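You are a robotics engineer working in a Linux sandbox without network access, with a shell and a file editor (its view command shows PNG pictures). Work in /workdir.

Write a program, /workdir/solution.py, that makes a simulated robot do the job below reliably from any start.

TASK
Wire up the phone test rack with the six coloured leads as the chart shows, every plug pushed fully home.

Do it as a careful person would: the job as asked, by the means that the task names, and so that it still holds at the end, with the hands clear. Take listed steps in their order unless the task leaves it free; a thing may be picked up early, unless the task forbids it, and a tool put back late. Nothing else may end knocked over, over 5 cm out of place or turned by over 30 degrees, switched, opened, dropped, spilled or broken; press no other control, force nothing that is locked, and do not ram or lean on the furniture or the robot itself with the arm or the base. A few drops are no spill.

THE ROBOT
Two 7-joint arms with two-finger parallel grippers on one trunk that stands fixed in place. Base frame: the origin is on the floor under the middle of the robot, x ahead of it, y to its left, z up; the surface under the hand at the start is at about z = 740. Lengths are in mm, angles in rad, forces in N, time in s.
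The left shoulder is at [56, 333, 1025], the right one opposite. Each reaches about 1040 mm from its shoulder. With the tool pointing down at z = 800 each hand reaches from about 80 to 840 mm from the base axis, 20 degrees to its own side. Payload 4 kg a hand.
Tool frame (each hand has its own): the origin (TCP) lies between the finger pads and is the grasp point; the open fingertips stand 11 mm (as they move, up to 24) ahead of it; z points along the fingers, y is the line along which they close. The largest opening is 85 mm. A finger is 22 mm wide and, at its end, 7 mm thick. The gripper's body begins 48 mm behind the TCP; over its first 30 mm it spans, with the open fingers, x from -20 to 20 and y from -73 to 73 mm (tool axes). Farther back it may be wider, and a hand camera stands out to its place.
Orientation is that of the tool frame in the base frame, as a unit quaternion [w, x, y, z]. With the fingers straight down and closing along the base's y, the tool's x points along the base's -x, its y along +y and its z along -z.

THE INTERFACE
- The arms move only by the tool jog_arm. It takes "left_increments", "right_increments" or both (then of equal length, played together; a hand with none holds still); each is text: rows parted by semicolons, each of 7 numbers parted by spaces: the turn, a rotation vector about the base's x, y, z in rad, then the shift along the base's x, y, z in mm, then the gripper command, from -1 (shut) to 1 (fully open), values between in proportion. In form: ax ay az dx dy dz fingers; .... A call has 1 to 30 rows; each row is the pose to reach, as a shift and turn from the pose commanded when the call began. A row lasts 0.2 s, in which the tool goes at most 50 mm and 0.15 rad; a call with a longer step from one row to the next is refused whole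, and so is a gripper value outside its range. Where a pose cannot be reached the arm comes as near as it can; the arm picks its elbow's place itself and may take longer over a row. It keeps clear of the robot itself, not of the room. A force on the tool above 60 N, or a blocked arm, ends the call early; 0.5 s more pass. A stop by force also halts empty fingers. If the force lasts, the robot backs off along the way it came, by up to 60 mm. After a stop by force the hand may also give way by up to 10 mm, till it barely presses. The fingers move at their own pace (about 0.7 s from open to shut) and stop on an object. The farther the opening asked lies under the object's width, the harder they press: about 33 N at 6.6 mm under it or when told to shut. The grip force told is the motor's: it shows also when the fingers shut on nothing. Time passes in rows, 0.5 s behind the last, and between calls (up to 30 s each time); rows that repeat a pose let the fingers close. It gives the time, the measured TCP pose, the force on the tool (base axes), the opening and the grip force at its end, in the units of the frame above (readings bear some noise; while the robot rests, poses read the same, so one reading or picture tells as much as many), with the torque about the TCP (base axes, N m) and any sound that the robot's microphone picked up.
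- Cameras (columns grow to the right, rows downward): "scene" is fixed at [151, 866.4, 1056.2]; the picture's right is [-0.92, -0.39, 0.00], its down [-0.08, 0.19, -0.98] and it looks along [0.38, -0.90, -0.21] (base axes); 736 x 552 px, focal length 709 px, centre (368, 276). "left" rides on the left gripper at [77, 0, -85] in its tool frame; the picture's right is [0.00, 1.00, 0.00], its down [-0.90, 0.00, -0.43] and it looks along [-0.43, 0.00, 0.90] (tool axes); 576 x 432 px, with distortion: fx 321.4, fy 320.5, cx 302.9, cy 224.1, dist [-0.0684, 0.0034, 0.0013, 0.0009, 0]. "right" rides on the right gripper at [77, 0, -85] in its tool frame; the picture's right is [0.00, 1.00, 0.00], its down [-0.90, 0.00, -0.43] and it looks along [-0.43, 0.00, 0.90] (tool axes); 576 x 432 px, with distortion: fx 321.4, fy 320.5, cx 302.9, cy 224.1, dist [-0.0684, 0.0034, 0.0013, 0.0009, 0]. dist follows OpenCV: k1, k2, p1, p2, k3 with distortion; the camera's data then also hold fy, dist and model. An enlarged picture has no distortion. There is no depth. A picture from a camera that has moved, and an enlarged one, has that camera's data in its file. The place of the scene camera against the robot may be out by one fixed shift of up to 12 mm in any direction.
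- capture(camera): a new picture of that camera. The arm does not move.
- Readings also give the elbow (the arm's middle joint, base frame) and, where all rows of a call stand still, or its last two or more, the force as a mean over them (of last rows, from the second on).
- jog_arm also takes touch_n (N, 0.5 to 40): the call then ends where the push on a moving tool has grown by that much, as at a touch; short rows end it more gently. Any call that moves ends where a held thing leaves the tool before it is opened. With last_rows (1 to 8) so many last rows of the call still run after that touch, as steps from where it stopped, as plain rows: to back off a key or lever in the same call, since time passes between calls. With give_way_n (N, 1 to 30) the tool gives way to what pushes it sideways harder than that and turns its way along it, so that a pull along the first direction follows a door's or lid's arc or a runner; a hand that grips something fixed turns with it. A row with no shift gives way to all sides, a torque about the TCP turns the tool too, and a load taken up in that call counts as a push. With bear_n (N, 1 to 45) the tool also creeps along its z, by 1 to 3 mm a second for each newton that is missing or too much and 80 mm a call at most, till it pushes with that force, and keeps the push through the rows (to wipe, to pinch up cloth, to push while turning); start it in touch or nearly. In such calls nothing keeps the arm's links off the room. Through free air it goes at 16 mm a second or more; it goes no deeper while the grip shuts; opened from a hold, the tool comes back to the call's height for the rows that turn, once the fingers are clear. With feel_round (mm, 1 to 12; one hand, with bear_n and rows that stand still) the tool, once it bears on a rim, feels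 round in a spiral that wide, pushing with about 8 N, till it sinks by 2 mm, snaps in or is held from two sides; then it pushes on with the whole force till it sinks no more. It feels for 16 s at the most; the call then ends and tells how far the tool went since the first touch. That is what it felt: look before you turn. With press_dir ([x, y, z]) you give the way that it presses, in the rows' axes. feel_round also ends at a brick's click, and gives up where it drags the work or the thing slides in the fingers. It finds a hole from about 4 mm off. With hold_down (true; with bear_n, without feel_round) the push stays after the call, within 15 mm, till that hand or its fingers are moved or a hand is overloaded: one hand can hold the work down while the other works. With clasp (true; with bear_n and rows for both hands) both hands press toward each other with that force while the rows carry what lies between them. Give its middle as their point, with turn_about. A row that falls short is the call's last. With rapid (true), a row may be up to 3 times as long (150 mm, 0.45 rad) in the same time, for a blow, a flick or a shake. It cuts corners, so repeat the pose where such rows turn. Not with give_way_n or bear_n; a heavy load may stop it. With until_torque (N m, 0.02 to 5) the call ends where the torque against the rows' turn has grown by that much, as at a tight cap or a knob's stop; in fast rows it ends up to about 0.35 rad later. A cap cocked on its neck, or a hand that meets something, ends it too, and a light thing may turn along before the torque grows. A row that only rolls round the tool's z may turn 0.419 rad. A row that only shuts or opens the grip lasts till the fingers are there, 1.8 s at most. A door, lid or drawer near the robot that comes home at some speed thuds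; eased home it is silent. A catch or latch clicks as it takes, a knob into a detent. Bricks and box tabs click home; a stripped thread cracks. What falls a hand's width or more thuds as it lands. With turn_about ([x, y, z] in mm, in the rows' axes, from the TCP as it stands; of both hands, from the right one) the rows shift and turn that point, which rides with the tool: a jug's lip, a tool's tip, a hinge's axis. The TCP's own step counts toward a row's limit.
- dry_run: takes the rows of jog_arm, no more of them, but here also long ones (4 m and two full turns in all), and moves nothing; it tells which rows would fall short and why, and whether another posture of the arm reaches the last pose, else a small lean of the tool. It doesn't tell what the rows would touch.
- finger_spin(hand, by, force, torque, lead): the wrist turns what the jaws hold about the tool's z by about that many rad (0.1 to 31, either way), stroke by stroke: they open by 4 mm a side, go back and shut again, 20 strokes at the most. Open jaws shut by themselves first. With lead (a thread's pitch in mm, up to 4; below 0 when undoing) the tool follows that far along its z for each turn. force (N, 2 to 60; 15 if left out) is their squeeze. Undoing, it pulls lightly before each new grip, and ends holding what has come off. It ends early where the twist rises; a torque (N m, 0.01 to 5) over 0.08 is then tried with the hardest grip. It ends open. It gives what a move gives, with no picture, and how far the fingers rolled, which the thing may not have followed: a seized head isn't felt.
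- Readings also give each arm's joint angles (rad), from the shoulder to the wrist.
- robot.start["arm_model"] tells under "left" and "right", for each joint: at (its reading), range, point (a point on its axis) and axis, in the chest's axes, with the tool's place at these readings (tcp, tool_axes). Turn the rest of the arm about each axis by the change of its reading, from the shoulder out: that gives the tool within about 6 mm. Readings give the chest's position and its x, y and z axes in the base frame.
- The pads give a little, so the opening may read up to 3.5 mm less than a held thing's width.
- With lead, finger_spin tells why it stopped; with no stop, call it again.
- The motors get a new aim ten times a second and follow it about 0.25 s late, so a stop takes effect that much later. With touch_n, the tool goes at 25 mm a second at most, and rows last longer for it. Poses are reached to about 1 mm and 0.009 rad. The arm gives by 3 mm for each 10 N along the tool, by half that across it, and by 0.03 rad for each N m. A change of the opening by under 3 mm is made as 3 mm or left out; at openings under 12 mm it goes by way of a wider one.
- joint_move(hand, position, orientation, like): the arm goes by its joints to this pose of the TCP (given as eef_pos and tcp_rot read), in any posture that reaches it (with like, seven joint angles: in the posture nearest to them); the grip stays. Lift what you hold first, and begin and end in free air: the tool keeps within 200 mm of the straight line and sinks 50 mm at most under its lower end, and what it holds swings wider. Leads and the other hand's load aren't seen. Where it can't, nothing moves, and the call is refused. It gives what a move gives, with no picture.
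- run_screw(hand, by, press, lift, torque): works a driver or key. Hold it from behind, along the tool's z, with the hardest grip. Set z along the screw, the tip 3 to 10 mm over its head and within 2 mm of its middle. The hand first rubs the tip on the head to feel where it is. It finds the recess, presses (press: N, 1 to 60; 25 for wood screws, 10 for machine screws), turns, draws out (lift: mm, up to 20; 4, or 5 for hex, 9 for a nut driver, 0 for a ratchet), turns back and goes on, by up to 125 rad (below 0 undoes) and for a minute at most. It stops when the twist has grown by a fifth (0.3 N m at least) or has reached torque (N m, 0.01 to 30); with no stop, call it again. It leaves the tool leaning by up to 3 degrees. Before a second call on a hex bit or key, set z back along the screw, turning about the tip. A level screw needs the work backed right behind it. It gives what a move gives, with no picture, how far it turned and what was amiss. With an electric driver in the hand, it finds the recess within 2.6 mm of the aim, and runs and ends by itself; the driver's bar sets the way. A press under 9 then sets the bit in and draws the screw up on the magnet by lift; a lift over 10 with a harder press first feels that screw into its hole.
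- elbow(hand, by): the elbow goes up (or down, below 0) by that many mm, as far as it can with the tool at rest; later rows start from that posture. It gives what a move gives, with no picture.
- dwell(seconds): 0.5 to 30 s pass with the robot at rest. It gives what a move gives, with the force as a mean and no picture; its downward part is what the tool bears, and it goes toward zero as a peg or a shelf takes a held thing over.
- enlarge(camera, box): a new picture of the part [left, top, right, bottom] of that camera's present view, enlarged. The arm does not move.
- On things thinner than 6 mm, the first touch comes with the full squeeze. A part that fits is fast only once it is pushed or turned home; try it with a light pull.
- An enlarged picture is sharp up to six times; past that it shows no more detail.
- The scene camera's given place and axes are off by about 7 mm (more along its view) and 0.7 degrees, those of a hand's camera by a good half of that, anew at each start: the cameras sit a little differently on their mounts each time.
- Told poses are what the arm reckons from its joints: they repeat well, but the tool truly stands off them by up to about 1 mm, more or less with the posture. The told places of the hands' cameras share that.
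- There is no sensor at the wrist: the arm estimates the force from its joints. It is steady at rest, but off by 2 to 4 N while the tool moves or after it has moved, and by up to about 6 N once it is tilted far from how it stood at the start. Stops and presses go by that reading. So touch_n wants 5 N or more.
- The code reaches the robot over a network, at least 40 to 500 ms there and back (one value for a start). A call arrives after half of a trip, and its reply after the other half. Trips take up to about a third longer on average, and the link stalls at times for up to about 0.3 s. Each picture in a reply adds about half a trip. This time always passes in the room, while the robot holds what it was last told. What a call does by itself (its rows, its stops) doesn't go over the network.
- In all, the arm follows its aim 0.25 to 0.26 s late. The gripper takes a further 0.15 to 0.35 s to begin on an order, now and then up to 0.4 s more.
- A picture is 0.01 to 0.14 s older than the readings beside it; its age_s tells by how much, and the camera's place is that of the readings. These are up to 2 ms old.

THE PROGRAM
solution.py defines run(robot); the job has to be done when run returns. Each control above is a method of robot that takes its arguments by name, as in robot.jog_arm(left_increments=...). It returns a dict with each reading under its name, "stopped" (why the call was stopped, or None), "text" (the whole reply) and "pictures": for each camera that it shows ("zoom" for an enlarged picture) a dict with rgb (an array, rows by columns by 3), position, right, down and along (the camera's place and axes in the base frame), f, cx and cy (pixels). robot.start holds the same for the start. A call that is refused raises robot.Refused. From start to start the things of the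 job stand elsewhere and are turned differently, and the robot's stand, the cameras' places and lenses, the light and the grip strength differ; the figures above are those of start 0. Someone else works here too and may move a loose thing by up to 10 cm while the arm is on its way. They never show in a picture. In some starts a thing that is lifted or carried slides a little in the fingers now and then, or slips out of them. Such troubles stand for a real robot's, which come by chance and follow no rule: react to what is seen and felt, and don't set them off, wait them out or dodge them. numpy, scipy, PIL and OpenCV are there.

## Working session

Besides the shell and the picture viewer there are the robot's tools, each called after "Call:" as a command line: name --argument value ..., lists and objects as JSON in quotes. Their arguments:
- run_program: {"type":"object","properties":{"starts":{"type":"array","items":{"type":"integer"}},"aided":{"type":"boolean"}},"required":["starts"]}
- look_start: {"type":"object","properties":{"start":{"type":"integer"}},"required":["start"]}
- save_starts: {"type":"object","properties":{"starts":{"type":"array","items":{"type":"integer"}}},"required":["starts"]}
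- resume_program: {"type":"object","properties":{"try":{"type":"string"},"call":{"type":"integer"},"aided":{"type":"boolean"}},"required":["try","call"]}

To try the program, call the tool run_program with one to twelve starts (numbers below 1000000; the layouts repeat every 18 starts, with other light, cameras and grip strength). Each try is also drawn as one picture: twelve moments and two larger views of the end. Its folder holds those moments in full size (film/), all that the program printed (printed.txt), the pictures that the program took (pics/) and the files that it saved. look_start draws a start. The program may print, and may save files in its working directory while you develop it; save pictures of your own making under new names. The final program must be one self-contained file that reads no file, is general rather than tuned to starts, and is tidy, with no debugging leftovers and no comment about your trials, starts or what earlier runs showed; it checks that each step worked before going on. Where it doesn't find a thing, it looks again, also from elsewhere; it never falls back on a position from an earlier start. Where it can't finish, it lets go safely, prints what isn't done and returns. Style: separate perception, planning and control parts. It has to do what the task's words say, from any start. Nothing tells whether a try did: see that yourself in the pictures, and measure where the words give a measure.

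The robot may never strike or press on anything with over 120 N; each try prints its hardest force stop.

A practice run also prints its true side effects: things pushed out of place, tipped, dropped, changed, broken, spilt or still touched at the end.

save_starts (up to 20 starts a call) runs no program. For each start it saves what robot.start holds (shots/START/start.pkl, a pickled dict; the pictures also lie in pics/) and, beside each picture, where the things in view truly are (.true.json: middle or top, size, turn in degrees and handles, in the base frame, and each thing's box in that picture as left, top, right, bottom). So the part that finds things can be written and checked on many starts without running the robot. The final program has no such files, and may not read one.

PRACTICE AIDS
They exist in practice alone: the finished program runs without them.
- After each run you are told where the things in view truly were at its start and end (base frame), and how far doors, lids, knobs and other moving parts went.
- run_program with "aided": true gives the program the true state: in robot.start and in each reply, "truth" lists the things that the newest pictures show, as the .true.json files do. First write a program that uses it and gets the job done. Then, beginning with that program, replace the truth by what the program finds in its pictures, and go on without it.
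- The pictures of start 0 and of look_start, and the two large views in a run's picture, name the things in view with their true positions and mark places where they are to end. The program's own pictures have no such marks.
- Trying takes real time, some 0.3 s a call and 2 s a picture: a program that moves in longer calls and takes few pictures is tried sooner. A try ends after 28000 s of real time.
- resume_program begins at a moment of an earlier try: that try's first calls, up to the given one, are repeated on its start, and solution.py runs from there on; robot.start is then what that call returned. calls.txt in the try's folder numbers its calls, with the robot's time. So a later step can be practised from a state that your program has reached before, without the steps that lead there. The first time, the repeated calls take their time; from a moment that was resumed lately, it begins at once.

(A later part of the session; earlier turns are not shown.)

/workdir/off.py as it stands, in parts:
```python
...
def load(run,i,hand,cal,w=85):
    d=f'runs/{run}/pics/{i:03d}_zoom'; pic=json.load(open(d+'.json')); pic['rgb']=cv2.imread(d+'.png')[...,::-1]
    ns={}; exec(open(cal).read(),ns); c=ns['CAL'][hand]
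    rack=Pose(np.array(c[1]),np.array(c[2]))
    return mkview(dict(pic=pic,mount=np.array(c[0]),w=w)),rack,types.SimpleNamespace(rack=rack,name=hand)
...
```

View /workdir/start0/pics/000_scene.png

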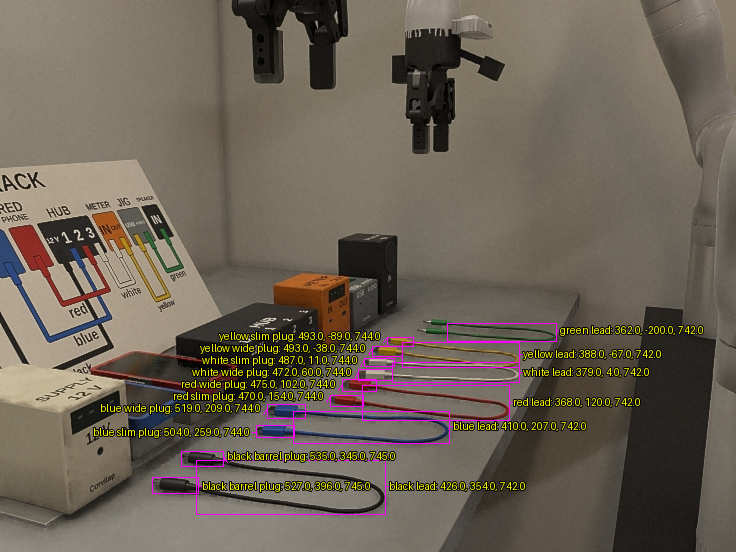

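```bash
cd /workdir && python - <<'E'
import json,glob
for s in range(1,18):
    fs=glob.glob(f'shots/{s}/pics/*.true.json'); names={}
    for f in fs:
        for t in json.load(open(f))['things']: names[t['name']]=t
    if s==1: print([ (n,t.get('centre'),t.get('size')) for n,t in names.items() if 'plug' not in n and 'lead' not in n])
    print(s,[(t['centre'],t.get('yaw')) for n,t in names.items() if 'hub' in n.lower()][:1])
E
grep -n "" runs/022_start126/trace.txt | awk '$3=="r"' | cut -c1-200 | sed -n 20,140p
```

```text
[]
1 []
2 []
3 []
4 []
5 []
6 []
7 []
8 []
9 []
10 []
11 []
12 []
13 []
14 []
15 []
16 []
17 []
32:112 #6 r jog_a [-112. -299.   63.] z [ 0.29  0.04 -0.96] yaw 8 [ 0.92  0.49  0.81  2.21 -0.92  0.41 -2.4 ] [-385. -260.  609.] 8.6 [-0.  1. -0.] 
33:114 #6 r jog_a [ -55. -345.   63.] z [ 0.29  0.   -0.96] yaw 0 [ 0.79  0.59  0.86  2.07 -0.91  0.52 -2.46] [-342. -252.  587.] 8.6 [ 1. -0.  0.] 
34:117 #6 r jog_a [ -56. -344.   22.] z [ 0.29 -0.   -0.96] yaw 0 [ 0.69  0.65  0.7   2.1  -1.07  0.41 -2.31] [-310. -257.  572.] 8.6 [-2.  0.  0.] 
35:118 #6 r jog_a [ -56. -345.   23.] z [ 0.28 -0.   -0.96] yaw 0 [ 0.7   0.66  0.73  2.09 -1.05  0.44 -2.35] [-310. -254.  570.] 8.6 [-1.  0. -0.] 
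36:120 #7 r jog_a [ -40. -344.   24.] z [ 0.28  0.   -0.96] yaw 0 [ 0.69  0.68  0.74  2.04 -1.02  0.48 -2.37] [-303. -250.  564.] 8.6 [ 0. -1.  0.] 
37:122 #7 r jog_a [ -36. -346.   23.] z [ 0.28  0.   -0.96] yaw 0 [ 0.69  0.69  0.74  2.02 -1.02  0.48 -2.37] [-301. -250.  562.] 8.6 [-1. -1.  1.] 
38:124 #7 r jog_a [ -25. -345.   24.] z [ 0.27  0.01 -0.96] yaw 0 [ 0.68  0.71  0.76  1.97 -0.99  0.53 -2.41] [-293. -246.  555.] 8.6 [-1. -1. -0.] stopped in row 8 (right hand): the force on the tool
39:126 #7 r jog_a [ -24. -345.   23.] z [ 0.27 -0.01 -0.96] yaw 0 [ 0.69  0.72  0.77  1.98 -0.99  0.52 -2.41] [-294. -243.  554.] 8.6 [-11.  -3.   2.] 
40:128 #7 r jog_a [ -23. -345.   23.] z [ 0.26  0.   -0.96] yaw 0 [ 0.68  0.72  0.76  1.97 -0.99  0.54 -2.41] [-292. -244.  553.] 8.6 [-16.  -3.   2.] 
41:129 #7 r jog_a [ -19. -345.   23.] z [ 0.28 -0.   -0.96] yaw 0 [ 0.68  0.72  0.76  1.96 -1.    0.52 -2.41] [-291. -244.  552.] 8.6 [-16.  -1.  -1.] 
42:131 #7 r jog_a [ -19. -345.   23.] z [ 0.27 -0.   -0.96] yaw 0 [ 0.68  0.73  0.77  1.96 -0.99  0.54 -2.42] [-290. -243.  551.] 8.6 [-3. -1. -2.] 
43:133 #7 r jog_a [ -18. -344.   24.] z [ 0.27  0.   -0.96] yaw 0 [ 0.68  0.72  0.77  1.95 -0.99  0.54 -2.42] [-291. -244.  552.] 21.6 [-1. -1. -0.] 
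44:135 #7 r jog_a [ -20. -344.   44.] z [ 0.27  0.   -0.96] yaw 0 [ 0.72  0.69  0.82  1.95 -0.93  0.59 -2.47] [-305. -243.  561.] 21.6 [-1. -0.  0.] 
45:136 #7 r jog_a [ -21. -345.   62.] z [ 0.27  0.   -0.96] yaw 0 [ 0.75  0.66  0.87  1.93 -0.88  0.63 -2.51] [-317. -243.  569.] 21.6 [ 1.  0. -1.] 
46:138 #7 r jog_a [ -56. -246.  136.] z [-0.24 -0.   -0.97] yaw 0 [ 0.76  0.83  0.91  1.31 -0.61  1.55 -3.  ] [-282. -205.  521.] 85.3 [-1.  0.  1.] 
47:143 #8 r jog_a [-112. -247.   89.] z [ 0.23  0.19 -0.96] yaw 39 [ 0.83  0.42  0.67  2.11 -0.8   0.55 -2.04] [-389. -291.  622.] 45.4 [1. 1. 0.] 
48:144 #8 r jog_a [-113. -247.   43.] z [ 0.23  0.18 -0.96] yaw 39 [ 0.7   0.51  0.51  2.16 -1.    0.42 -1.84] [-351. -287.  605.] 45.4 [-0. -0. -0.] 
49:147 #9 r jog_a [-113. -247.   44.] z [ 0.23  0.19 -0.96] yaw 39 [ 0.7   0.51  0.51  2.16 -1.    0.42 -1.84] [-351. -287.  605.] 14.4 [-0. -0.  0.] 
50:149 #9 r jog_a [-112. -247.   -8.] z [ 0.23  0.18 -0.96] yaw 39 [ 0.52  0.62  0.26  2.19 -1.31  0.26 -1.51] [-297. -300.  581.] 14.4 [0. 0. 0.] 
51:151 #9 r jog_a [-111. -247.   -6.] z [ 0.23  0.19 -0.95] yaw 39 [ 0.5   0.62  0.24  2.19 -1.35  0.25 -1.48] [-297. -304.  582.] 14.4 [-1.  0. -1.] 
52:152 #9 r jog_a [-112. -247.  -18.] z [ 0.22  0.18 -0.96] yaw 39 [ 0.48  0.65  0.21  2.19 -1.42  0.23 -1.41] [-286. -303.  575.] 14.4 [ 0.  1. -1.] 
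53:154 #9 r jog_a [-112. -247.  -18.] z [ 0.23  0.18 -0.96] yaw 39 [ 0.48  0.65  0.21  2.19 -1.42  0.23 -1.41] [-286. -304.  575.] 8.6 [ 0.  1. -1.] 
54:156 #9 r jog_a [-111. -247.   63.] z [ 0.23  0.18 -0.96] yaw 39 [ 0.75  0.47  0.57  2.14 -0.91  0.48 -1.93] [-367. -287.  612.] 8.6 [ 0.  1. -0.] 
55:159 #9 r jog_a [ -57. -264.   62.] z [ 0.28  0.   -0.96] yaw 0 [ 1.02  0.66  0.93  1.99 -0.87  0.58 -2.7 ] [-370. -198.  570.] 8.6 [-1.  0. -1.] 
56:161 #9 r jog_a [ -57. -266.   22.] z [ 0.28 -0.   -0.96] yaw 0 [ 0.94  0.72  0.81  2.02 -0.99  0.48 -2.6 ] [-342. -195.  553.] 8.6 [-1. -1.  1.] 
57:162 #9 r jog_a [ -56. -265.   23.] z [ 0.28 -0.   -0.96] yaw 0 [ 0.94  0.72  0.81  2.02 -0.99  0.48 -2.61] [-343. -195.  554.] 8.6 [-2. -0.  1.] 
58:164 #10 r jog_a [ -39. -265.   23.] z [ 0.27  0.   -0.96] yaw 0 [ 0.91  0.75  0.82  1.95 -0.96  0.55 -2.63] [-331. -192.  545.] 8.6 [-2.  0.  1.] 
59:166 #10 r jog_a [ -37. -264.   24.] z [ 0.28  0.   -0.96] yaw 0 [ 0.91  0.75  0.82  1.95 -0.97  0.53 -2.62] [-331. -192.  546.] 8.6 [-2.  0. -0.] 
60:168 #10 r jog_a [ -26. -264.   23.] z [ 0.27 -0.   -0.96] yaw 0 [ 0.9   0.77  0.83  1.91 -0.95  0.57 -2.65] [-324. -189.  539.] 8.6 [ 2.  1. -2.] stopped in row 8 (right hand): the force on the too
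61:170 #10 r jog_a [ -24. -264.   23.] z [ 0.27  0.   -0.96] yaw 0 [ 0.89  0.77  0.83  1.9  -0.95  0.58 -2.65] [-322. -190.  538.] 8.6 [-10.  -0.   2.] 
62:172 #10 r jog_a [ -23. -264.   22.] z [ 0.27  0.   -0.96] yaw 0 [ 0.89  0.77  0.83  1.9  -0.95  0.57 -2.64] [-321. -189.  537.] 8.6 [-16.  -0.   2.] 
63:173 #10 r jog_a [ -22. -264.   22.] z [ 0.27  0.   -0.96] yaw 0 [ 0.89  0.78  0.83  1.9  -0.95  0.58 -2.65] [-320. -189.  537.] 8.6 [-21.  -2.   2.] 
64:175 #10 r jog_a [ -18. -265.   23.] z [ 0.27  0.   -0.96] yaw 0 [ 0.89  0.78  0.83  1.89 -0.95  0.58 -2.65] [-319. -189.  535.] 8.6 [-24.  -3.   1.] 
65:177 #10 r jog_a [ -18. -265.   22.] z [ 0.27  0.   -0.96] yaw 0 [ 0.88  0.78  0.83  1.89 -0.95  0.58 -2.65] [-319. -190.  536.] 8.6 [-3. -1. -1.] 
66:178 #10 r jog_a [ -17. -265.   23.] z [ 0.27  0.   -0.96] yaw 0 [ 0.88  0.78  0.83  1.88 -0.95  0.58 -2.65] [-319. -190.  536.] 20.9 [-1. -1. -0.] 
67:180 #10 r jog_a [ -19. -265.   44.] z [ 0.27  0.   -0.96] yaw 0 [ 0.92  0.75  0.88  1.88 -0.9   0.63 -2.69] [-332. -191.  545.] 20.9 [-0.  0. -1.] 
68:181 #10 r jog_a [ -19. -264.   62.] z [ 0.27  0.   -0.96] yaw 0 [ 0.94  0.72  0.92  1.86 -0.86  0.67 -2.72] [-342. -193.  552.] 20.9 [0. 2. 0.] 
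69:184 #10 r jog_a [ -24. -176.  135.] z [-0.24 -0.   -0.97] yaw 0 [ 0.83  1.03  1.16  1.04 -0.88  1.78 -3.06] [-263. -153.  452.] 85.3 [ 1. -1. -0.] 
70:188 #11 r jog_a [ -88. -176.   89.] z [ 0.29  0.   -0.96] yaw 1 [ 1.43  0.87  1.37  1.93 -1.05  0.92 -2.77] [-457.  -95.  506.] 45.4 [-0. -1.  0.] 
71:189 #11 r jog_a [ -87. -176.   44.] z [ 0.29  0.   -0.96] yaw 0 [ 1.38  0.93  1.26  1.97 -1.17  0.83 -2.7 ] [-439.  -84.  487.] 45.4 [0. 0. 0.] 
72:192 #12 r jog_a [ -87. -175.   44.] z [ 0.29  0.   -0.96] yaw 0 [ 1.38  0.93  1.26  1.97 -1.17  0.83 -2.7 ] [-440.  -84.  487.] 17.3 [1. 0. 0.] 
73:194 #12 r jog_a [ -87. -176.   -8.] z [ 0.3   0.   -0.95] yaw 0 [ 1.33  1.    1.15  2.   -1.33  0.73 -2.6 ] [-420.  -72.  463.] 17.3 [-1.  1. -0.] 
74:196 #12 r jog_a [ -87. -176.   -8.] z [ 0.3   0.   -0.95] yaw 0 [ 1.33  1.    1.15  2.   -1.33  0.73 -2.59] [-420.  -72.  463.] 17.3 [-1.  1. -0.] 
75:197 #12 r jog_a [ -88. -176.  -18.] z [ 0.29  0.   -0.96] yaw 0 [ 1.32  1.02  1.13  2.   -1.37  0.73 -2.56] [-415.  -68.  455.] 17.3 [-0.  0.  0.] 
76:199 #12 r jog_a [ -87. -176.  -18.] z [ 0.29  0.   -0.96] yaw 0 [ 1.32  1.02  1.13  2.   -1.37  0.73 -2.56] [-414.  -68.  455.] 12.2 [-0. -0.  0.] 
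77:201 #12 r jog_a [ -87. -176.   63.] z [ 0.29  0.   -0.96] yaw 0 [ 1.4   0.89  1.3   1.96 -1.11  0.85 -2.74] [-446.  -92.  499.] 12.2 [-1. -0. -1.] 
78:203 #12 r jog_a [ -57. -217.   62.] z [ 0.29 -0.   -0.96] yaw 0 [ 1.26  0.89  1.28  1.94 -1.14  0.85 -2.62] [-405. -103.  500.] 12.2 [-2.  1. -1.] 
79:206 #12 r jog_a [ -57. -217.   23.] z [ 0.3  -0.   -0.95] yaw 0 [ 1.23  0.94  1.19  1.98 -1.25  0.78 -2.54] [-390.  -95.  483.] 12.2 [1. 1. 0.] 
80:207 #12 r jog_a [ -57. -217.   23.] z [ 0.3  -0.   -0.95] yaw 0 [ 1.23  0.94  1.19  1.98 -1.25  0.78 -2.54] [-390.  -96.  483.] 12.2 [1. 0. 0.] 
81:209 #13 r jog_a [ -35. -216.   23.] z [ 0.29  0.01 -0.96] yaw 1 [ 1.17  0.96  1.17  1.9  -1.24  0.81 -2.54] [-369. -100.  477.] 12.2 [-1. -0. -1.] 
82:210 #13 r jog_a [ -31. -216.   25.] z [ 0.29  0.01 -0.96] yaw 0 [ 1.16  0.96  1.18  1.89 -1.23  0.82 -2.56] [-368. -100.  476.] 12.2 [-1. -0. -0.] 
83:212 #13 r jog_a [ -25. -216.   24.] z [ 0.29  0.01 -0.96] yaw 0 [ 1.15  0.96  1.17  1.87 -1.23  0.83 -2.57] [-362. -101.  474.] 12.2 [-2.  1. -1.] stopped in row 5 (right hand): the force on the to
84:214 #13 r jog_a [ -24. -216.   24.] z [ 0.29  0.   -0.96] yaw 0 [ 1.15  0.97  1.18  1.86 -1.22  0.83 -2.58] [-363.  -99.  472.] 12.2 [-12.   0.   3.] 
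85:216 #13 r jog_a [ -21. -217.   24.] z [ 0.29  0.01 -0.96] yaw 1 [ 1.14  0.97  1.17  1.86 -1.23  0.83 -2.56] [-359. -103.  474.] 12.2 [-12.  -0.   3.] 
86:218 #13 r jog_a [ -20. -216.   24.] z [ 0.29  0.01 -0.96] yaw 0 [ 1.14  0.97  1.17  1.85 -1.21  0.83 -2.59] [-358. -101.  471.] 12.2 [-22.  -2.   6.] 
87:219 #13 r jog_a [ -20. -216.   24.] z [ 0.3   0.   -0.96] yaw 0 [ 1.15  0.97  1.17  1.86 -1.22  0.82 -2.58] [-359. -100.  472.] 12.2 [-3.  0. -2.] 
88:221 #13 r jog_a [ -19. -216.   24.] z [ 0.3   0.   -0.96] yaw 0 [ 1.14  0.97  1.17  1.85 -1.22  0.82 -2.58] [-360. -101.  472.] 24.5 [-1. -0. -0.] 
89:223 #13 r jog_a [ -21. -216.   44.] z [ 0.3   0.   -0.96] yaw 0 [ 1.16  0.94  1.2   1.85 -1.16  0.85 -2.62] [-369. -105.  483.] 24.5 [-1. -0. -1.] 
90:224 #13 r jog_a [ -21. -216.   62.] z [ 0.3   0.   -0.96] yaw 0 [ 1.18  0.92  1.23  1.83 -1.12  0.88 -2.65] [-376. -108.  492.] 24.5 [-0.  1. -0.] 
91:227 #13 r jog_a [ -28. -125.  135.] z [-0.24  0.   -0.97] yaw 0 [ 0.91  1.25  1.63  0.95 -1.32  2.05 -3.06] [-260. -106.  368.] 85.3 [1. 0. 0.] 
92:231 #14 r jog_a [ -85. -126.   89.] z [ 0.27  0.11 -0.96] yaw 21 [ 1.46  1.18  1.69  1.87 -1.38  1.36 -2.31] [-457.  -28.  393.] 45.4 [0. 0. 1.] 
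93:233 #14 r jog_a [ -87. -128.   44.] z [ 0.28  0.1  -0.95] yaw 21 [ 1.45  1.25  1.62  1.93 -1.49  1.31 -2.27] [-453.  -19.  366.] 45.4 [0. 0. 0.] 
94:235 #15 r jog_a [ -87. -128.   44.] z [ 0.28  0.11 -0.95] yaw 21 [ 1.45  1.25  1.62  1.93 -1.49  1.31 -2.27] [-453.  -19.  366.] 21.2 [0. 0. 0.] 
95:238 #15 r jog_a [ -85. -127.   -7.] z [ 0.28  0.11 -0.96] yaw 21 [ 1.43  1.33  1.53  1.95 -1.6   1.26 -2.21] [-444.  -12.  334.] 21.2 [ 0.  1. -1.] 
96:239 #15 r jog_a [ -86. -127.   -7.] z [ 0.28  0.11 -0.96] yaw 21 [ 1.43  1.33  1.53  1.95 -1.6   1.26 -2.22] [-445.  -12.  334.] 21.2 [ 0.  1. -1.] 
97:240 #15 r jog_a [ -85. -127.  -18.] z [ 0.28  0.11 -0.95] yaw 21 [ 1.42  1.35  1.51  1.95 -1.63  1.25 -2.21] [-443.  -10.  327.] 21.2 [0. 1. 1.] 
98:243 #15 r jog_a [ -85. -127.  -18.] z [ 0.27  0.1  -0.96] yaw 21 [ 1.42  1.35  1.51  1.94 -1.62  1.25 -2.22] [-442.  -11.  328.] 15.8 [-0.  1.  0.] 
99:245 #15 r jog_a [ -85. -127.   63.] z [ 0.27  0.1  -0.96] yaw 21 [ 1.45  1.21  1.64  1.89 -1.43  1.32 -2.29] [-453.  -24.  381.] 15.8 [-1. -0. -3.] 
100:246 #15 r jog_a [ -56. -155.   61.] z [ 0.29  0.   -0.96] yaw 0 [ 1.4   1.27  1.67  1.82 -1.39  1.32 -2.67] [-430.  -21.  358.] 15.8 [-0.  0. -2.] 
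101:249 #15 r jog_a [ -56. -153.   22.] z [ 0.29 -0.   -0.96] yaw 0 [ 1.39  1.33  1.61  1.85 -1.47  1.28 -2.66] [-429.  -14.  333.] 15.8 [0. 2. 0.] 
102:250 #15 r jog_a [ -56. -153.   22.] z [ 0.29 -0.   -0.96] yaw 0 [ 1.39  1.33  1.61  1.85 -1.47  1.28 -2.66] [-429.  -14.  333.] 15.8 [0. 1. 1.] 
103:252 #16 r jog_a [ -35. -154.   22.] z [ 0.28  0.01 -0.96] yaw 0 [ 1.33  1.34  1.61  1.78 -1.47  1.3  -2.66] [-405.  -20.  331.] 15.8 [-0.  0. -1.] 
104:254 #16 r jog_a [ -32. -154.   24.] z [ 0.28  0.01 -0.96] yaw 0 [ 1.33  1.34  1.61  1.77 -1.46  1.3  -2.68] [-404.  -20.  331.] 15.8 [-1.  0. -1.] 
105:256 #16 r jog_a [ -24. -153.   23.] z [ 0.28  0.01 -0.96] yaw 0 [ 1.31  1.33  1.59  1.75 -1.47  1.3  -2.68] [-396.  -23.  332.] 15.8 [-0.  1. -2.] stopped in row 7 (right hand): the force on the t
106:258 #16 r jog_a [ -23. -153.   23.] z [ 0.28  0.   -0.96] yaw 0 [ 1.31  1.33  1.59  1.75 -1.46  1.3  -2.68] [-395.  -23.  331.] 15.8 [-12.  -0.   0.] 
107:259 #16 r jog_a [ -21. -153.   23.] z [ 0.28  0.01 -0.96] yaw 0 [ 1.3   1.33  1.59  1.74 -1.46  1.29 -2.69] [-394.  -23.  332.] 15.8 [-13.   0.  -0.] 
108:261 #16 r jog_a [ -19. -153.   23.] z [ 0.28  0.   -0.96] yaw 0 [ 1.29  1.33  1.59  1.72 -1.46  1.3  -2.7 ] [-390.  -24.  333.] 15.8 [-22.  -1.   1.] 
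109:263 #16 r jog_a [ -19. -153.   23.] z [ 0.28  0.01 -0.96] yaw 0 [ 1.3   1.33  1.58  1.74 -1.46  1.29 -2.69] [-392.  -24.  334.] 15.8 [-3.  1. -0.] 
110:265 #16 r jog_a [ -18. -154.   23.] z [ 0.28  0.01 -0.96] yaw 0 [ 1.29  1.33  1.58  1.74 -1.46  1.29 -2.69] [-391.  -25.  333.] 28.1 [-1.  2. -1.] 
111:266 #16 r jog_a [ -20. -153.   43.] z [ 0.28  0.01 -0.96] yaw 0 [ 1.3   1.29  1.61  1.73 -1.42  1.31 -2.7 ] [-395.  -27.  349.] 27.7 [-1.  0. -1.] 
112:268 #16 r jog_a [ -21. -153.   62.] z [ 0.28  0.01 -0.96] yaw 0 [ 1.31  1.27  1.64  1.71 -1.39  1.34 -2.71] [-396.  -29.  358.] 27.7 [ 0. -1. -0.] 
113:270 #16 r jog_a [-52. -79. 140.] z [-0.1 -0.  -1. ] yaw 0 [ 1.1   1.32  1.88  1.11 -1.46  2.05 -3.06] [-315.  -58.  337.] 85.3 [-0. -0.  0.] 
114:273 #17 r jog_a [-94. -76.  89.] z [ 0.29  0.08 -0.96] yaw 15 [ 1.5   1.39  1.88  1.77 -1.49  1.58 -2.58] [-473.   -3.  309.] 45.4 [ 0.  0. -0.] 
115:275 #17 r jog_a [-94. -78.  44.] z [ 0.29  0.08 -0.96] yaw 15 [ 1.5   1.47  1.83  1.81 -1.57  1.55 -2.56] [-472.    1.  276.] 45.4 [-1.  0. -0.] 
116:278 #18 r jog_a [-93. -78.  44.] z [ 0.29  0.08 -0.96] yaw 15 [ 1.5   1.47  1.83  1.81 -1.58  1.55 -2.56] [-472.    1.  276.] 17.3 [-1.  0. -0.] 
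117:280 #18 r jog_a [-93. -78.  -7.] z [ 0.29  0.07 -0.96] yaw 14 [ 1.51  1.55  1.75  1.84 -1.67  1.49 -2.56] [-475.    3.  242.] 17.3 [1. 0. 0.] 
118:281 #18 r jog_a [-93. -77.  -8.] z [ 0.28  0.07 -0.96] yaw 15 [ 1.51  1.55  1.75  1.84 -1.67  1.49 -2.55] [-475.    3.  242.] 17.3 [1. 0. 0.] 
119:283 #18 r jog_a [-93. -77. -17.] z [ 0.28  0.07 -0.96] yaw 15 [ 1.51  1.57  1.75  1.84 -1.69  1.49 -2.55] [-475.    3.  232.] 17.3 [0. 1. 0.] 
120:284 #18 r jog_a [-93. -77. -18.] z [ 0.28  0.07 -0.96] yaw 15 [ 1.51  1.57  1.75  1.84 -1.69  1.49 -2.55] [-475.    3.  232.] 12.2 [0. 1. 0.] 
121:286 #18 r jog_a [-93. -77.  63.] z [ 0.28  0.07 -0.96] yaw 15 [ 1.5   1.44  1.85  1.79 -1.54  1.56 -2.57] [-472.   -0.  291.] 12.2 [ 0.  0. -1.] 
122:288 #18 r jog_a [ -57. -109.   63.] z [ 0.29 -0.   -0.96] yaw 0 [ 1.42  1.45  1.85  1.72 -1.5   1.54 -2.81] [-436.   -5.  285.] 12.2 [ 0. -0. -1.] 
123:291 #18 r jog_a [ -57. -108.   23.] z [ 0.29  0.   -0.96] yaw 0 [ 1.42  1.51  1.81  1.75 -1.57  1.51 -2.8 ] [-437.   -2.  257.] 12.2 [-0.  1.  0.] 
124:292 #18 r jog_a [ -57. -108.   23.] z [ 0.28 -0.   -0.96] yaw 0 [ 1.41  1.51  1.8   1.74 -1.57  1.52 -2.8 ] [-434.   -3.  259.] 12.2 [ 0. -0. -0.] 
125:294 #19 r jog_a [ -32. -107.   24.] z [ 0.27  0.01 -0.96] yaw 1 [ 1.35  1.5   1.79  1.66 -1.58  1.53 -2.81] [-407.   -9.  262.] 12.2 [-0.  1.  1.] 
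126:296 #19 r jog_a [ -30. -107.   25.] z [ 0.26  0.   -0.97] yaw 1 [ 1.34  1.5   1.79  1.64 -1.57  1.53 -2.82] [-403.  -10.  263.] 12.2 [-0.  0.  0.] 
127:298 #19 r jog_a [ -24. -107.   24.] z [ 0.26  0.01 -0.97] yaw 1 [ 1.32  1.49  1.78  1.62 -1.57  1.53 -2.82] [-398.  -12.  266.] 12.2 [-1. -0. -0.] stopped in row 6 (right hand): the force on the t
128:299 #19 r jog_a [ -23. -107.   24.] z [ 0.26  0.   -0.97] yaw 0 [ 1.32  1.5   1.78  1.62 -1.57  1.52 -2.82] [-398.  -12.  265.] 12.2 [-11.  -1.   2.] 
129:301 #19 r jog_a [ -19. -107.   24.] z [ 0.26  0.   -0.97] yaw 0 [ 1.31  1.49  1.77  1.61 -1.57  1.52 -2.83] [-393.  -14.  267.] 12.2 [-12.  -1.   1.] 
130:303 #19 r jog_a [ -19. -107.   24.] z [ 0.26  0.   -0.97] yaw 0 [ 1.31  1.49  1.77  1.61 -1.57  1.52 -2.83] [-394.  -13.  267.] 12.2 [-3. -1.  1.] 
131:305 #19 r jog_a [ -17. -107.   24.] z [ 0.26  0.01 -0.97] yaw 1 [ 1.31  1.49  1.77  1.61 -1.57  1.52 -2.82] [-393.  -14.  268.] 24.5 [-1.  0.  1.] 
132:306 #19 r jog_a [ -20. -107.   44.] z [ 0.26  0.01 -0.97] yaw 1 [ 1.32  1.45  1.79  1.6  -1.53  1.53 -2.83] [-395.  -14.  283.] 24.5 [1. 0. 0.] 
133:308 #19 r jog_a [ -19. -107.   62.] z [ 0.26  0.01 -0.97] yaw 1 [ 1.31  1.43  1.81  1.58 -1.51  1.56 -2.83] [-393.  -16.  293.] 24.5 [-1. -0. -1.] 
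134:310 #19 r jog_a [  -1. -320.  170.] z [ 0.01  0.   -1.  ] yaw 0 [ 0.85  1.1   1.7   1.4  -1.12  1.76 -2.52] [-255. -141.  426.] 24.5 [-0.  1.  0.] 
296:628 #48 r jog_a [  10. -186.  143.] z [-0.12 -0.   -0.99] yaw 0 [ 0.88  1.17  1.55  1.06 -1.18  1.87 -2.92] [-258. -123.  399.] 85.3 [1. 2. 1.] 
297:630 #50 r jog_a [  32. -307.  136.] z [-0.24  0.   -0.97] yaw 0 [ 0.6   1.16  1.42  0.94 -1.06  1.93 -2.79] [-188. -206.  403.] 85.3 [0. 2. 1.] 
301:636 #52 r jog_a [  32. -306.  136.] z [-0.24  0.   -0.97] yaw 0 [ 0.6   1.16  1.42  0.94 -1.06  1.93 -2.79] [-188. -205.  403.] 85.3 [-0.  2.  1.] 
302:637 #52 r jog_a [  32. -306.  136.] z [-0.24  0.   -0.97] yaw 0 [ 0.6   1.16  1.42  0.94 -1.06  1.93 -2.79] [-188. -205.  403.] 85.3 [-0.  2.  1.] 
303:639 #52 r jog_a [  -0. -320.  170.] z [-0. -0. -1.] yaw 0 [ 0.85  1.02  1.57  1.39 -1.02  1.67 -2.57] [-266. -154.  456.] 85.3 [0. 1. 1.] 
```

```bash
cd /workdir && cp -r src keep/src_026 && python brief.py $(ls runs | grep -E '^0(1[5-9]|2[0-5]|27)') 2>/dev/null | grep -E "nosnap|==" | grep -B1 nosnap | cut -c1-260 | tail -50
```

```text
== 015_start109
red red phone 0.98 [-49.4 65.5 -40.8] [-0. -0.1 2.8] 419.9 | n34:1.0 t12.5/0.57 h0.94 e1.7 FEEL nosnap@33(11.1) [36 red phone 0.07 -1.1] s37
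--
== 020_start121
black supply 1.0 [-124. 239. -39.6] [-0. -0.5 17.4] 501.9 l | n42:0.97 t10.8/0.91 h0.06 NOSOCK e0.3 nosnap@16(-8.6) ASIDE [-108. 250.1 -39.5] rpy [0. 0. 0.] s44
black supply 1.0 [-107.6 268.9 -39.6] [-0. -0.4 8.6] 839.4 l | n76:0.97 t10.8/-0.39 h0.06 NOSOCK e1.2 nosnap@45(0.9) [78 supply 0.33 -1.1] s79 s80
--
== 024_start155
blue blue phone 1.0 [-42.1 160.8 -40.9] [ 0. -0. -16.8] 301.5 l | n24:1.0 t12.4/0.04 h0.87 e1.2 nosnap@45(4.1) [26 blue phone 0.24 -8.3] s27
--
== 024_start159
blue hub 1 0.95 [-80.8 8.5 -40.4] [-0.3 -0.1 0.6] 529.3 r | off[0, -32] n42:0.49 t16.7/1.32 h0.41 e2.4 nosnap@45(2.7) [44 hub 1 0.13 -0.8] s45
```

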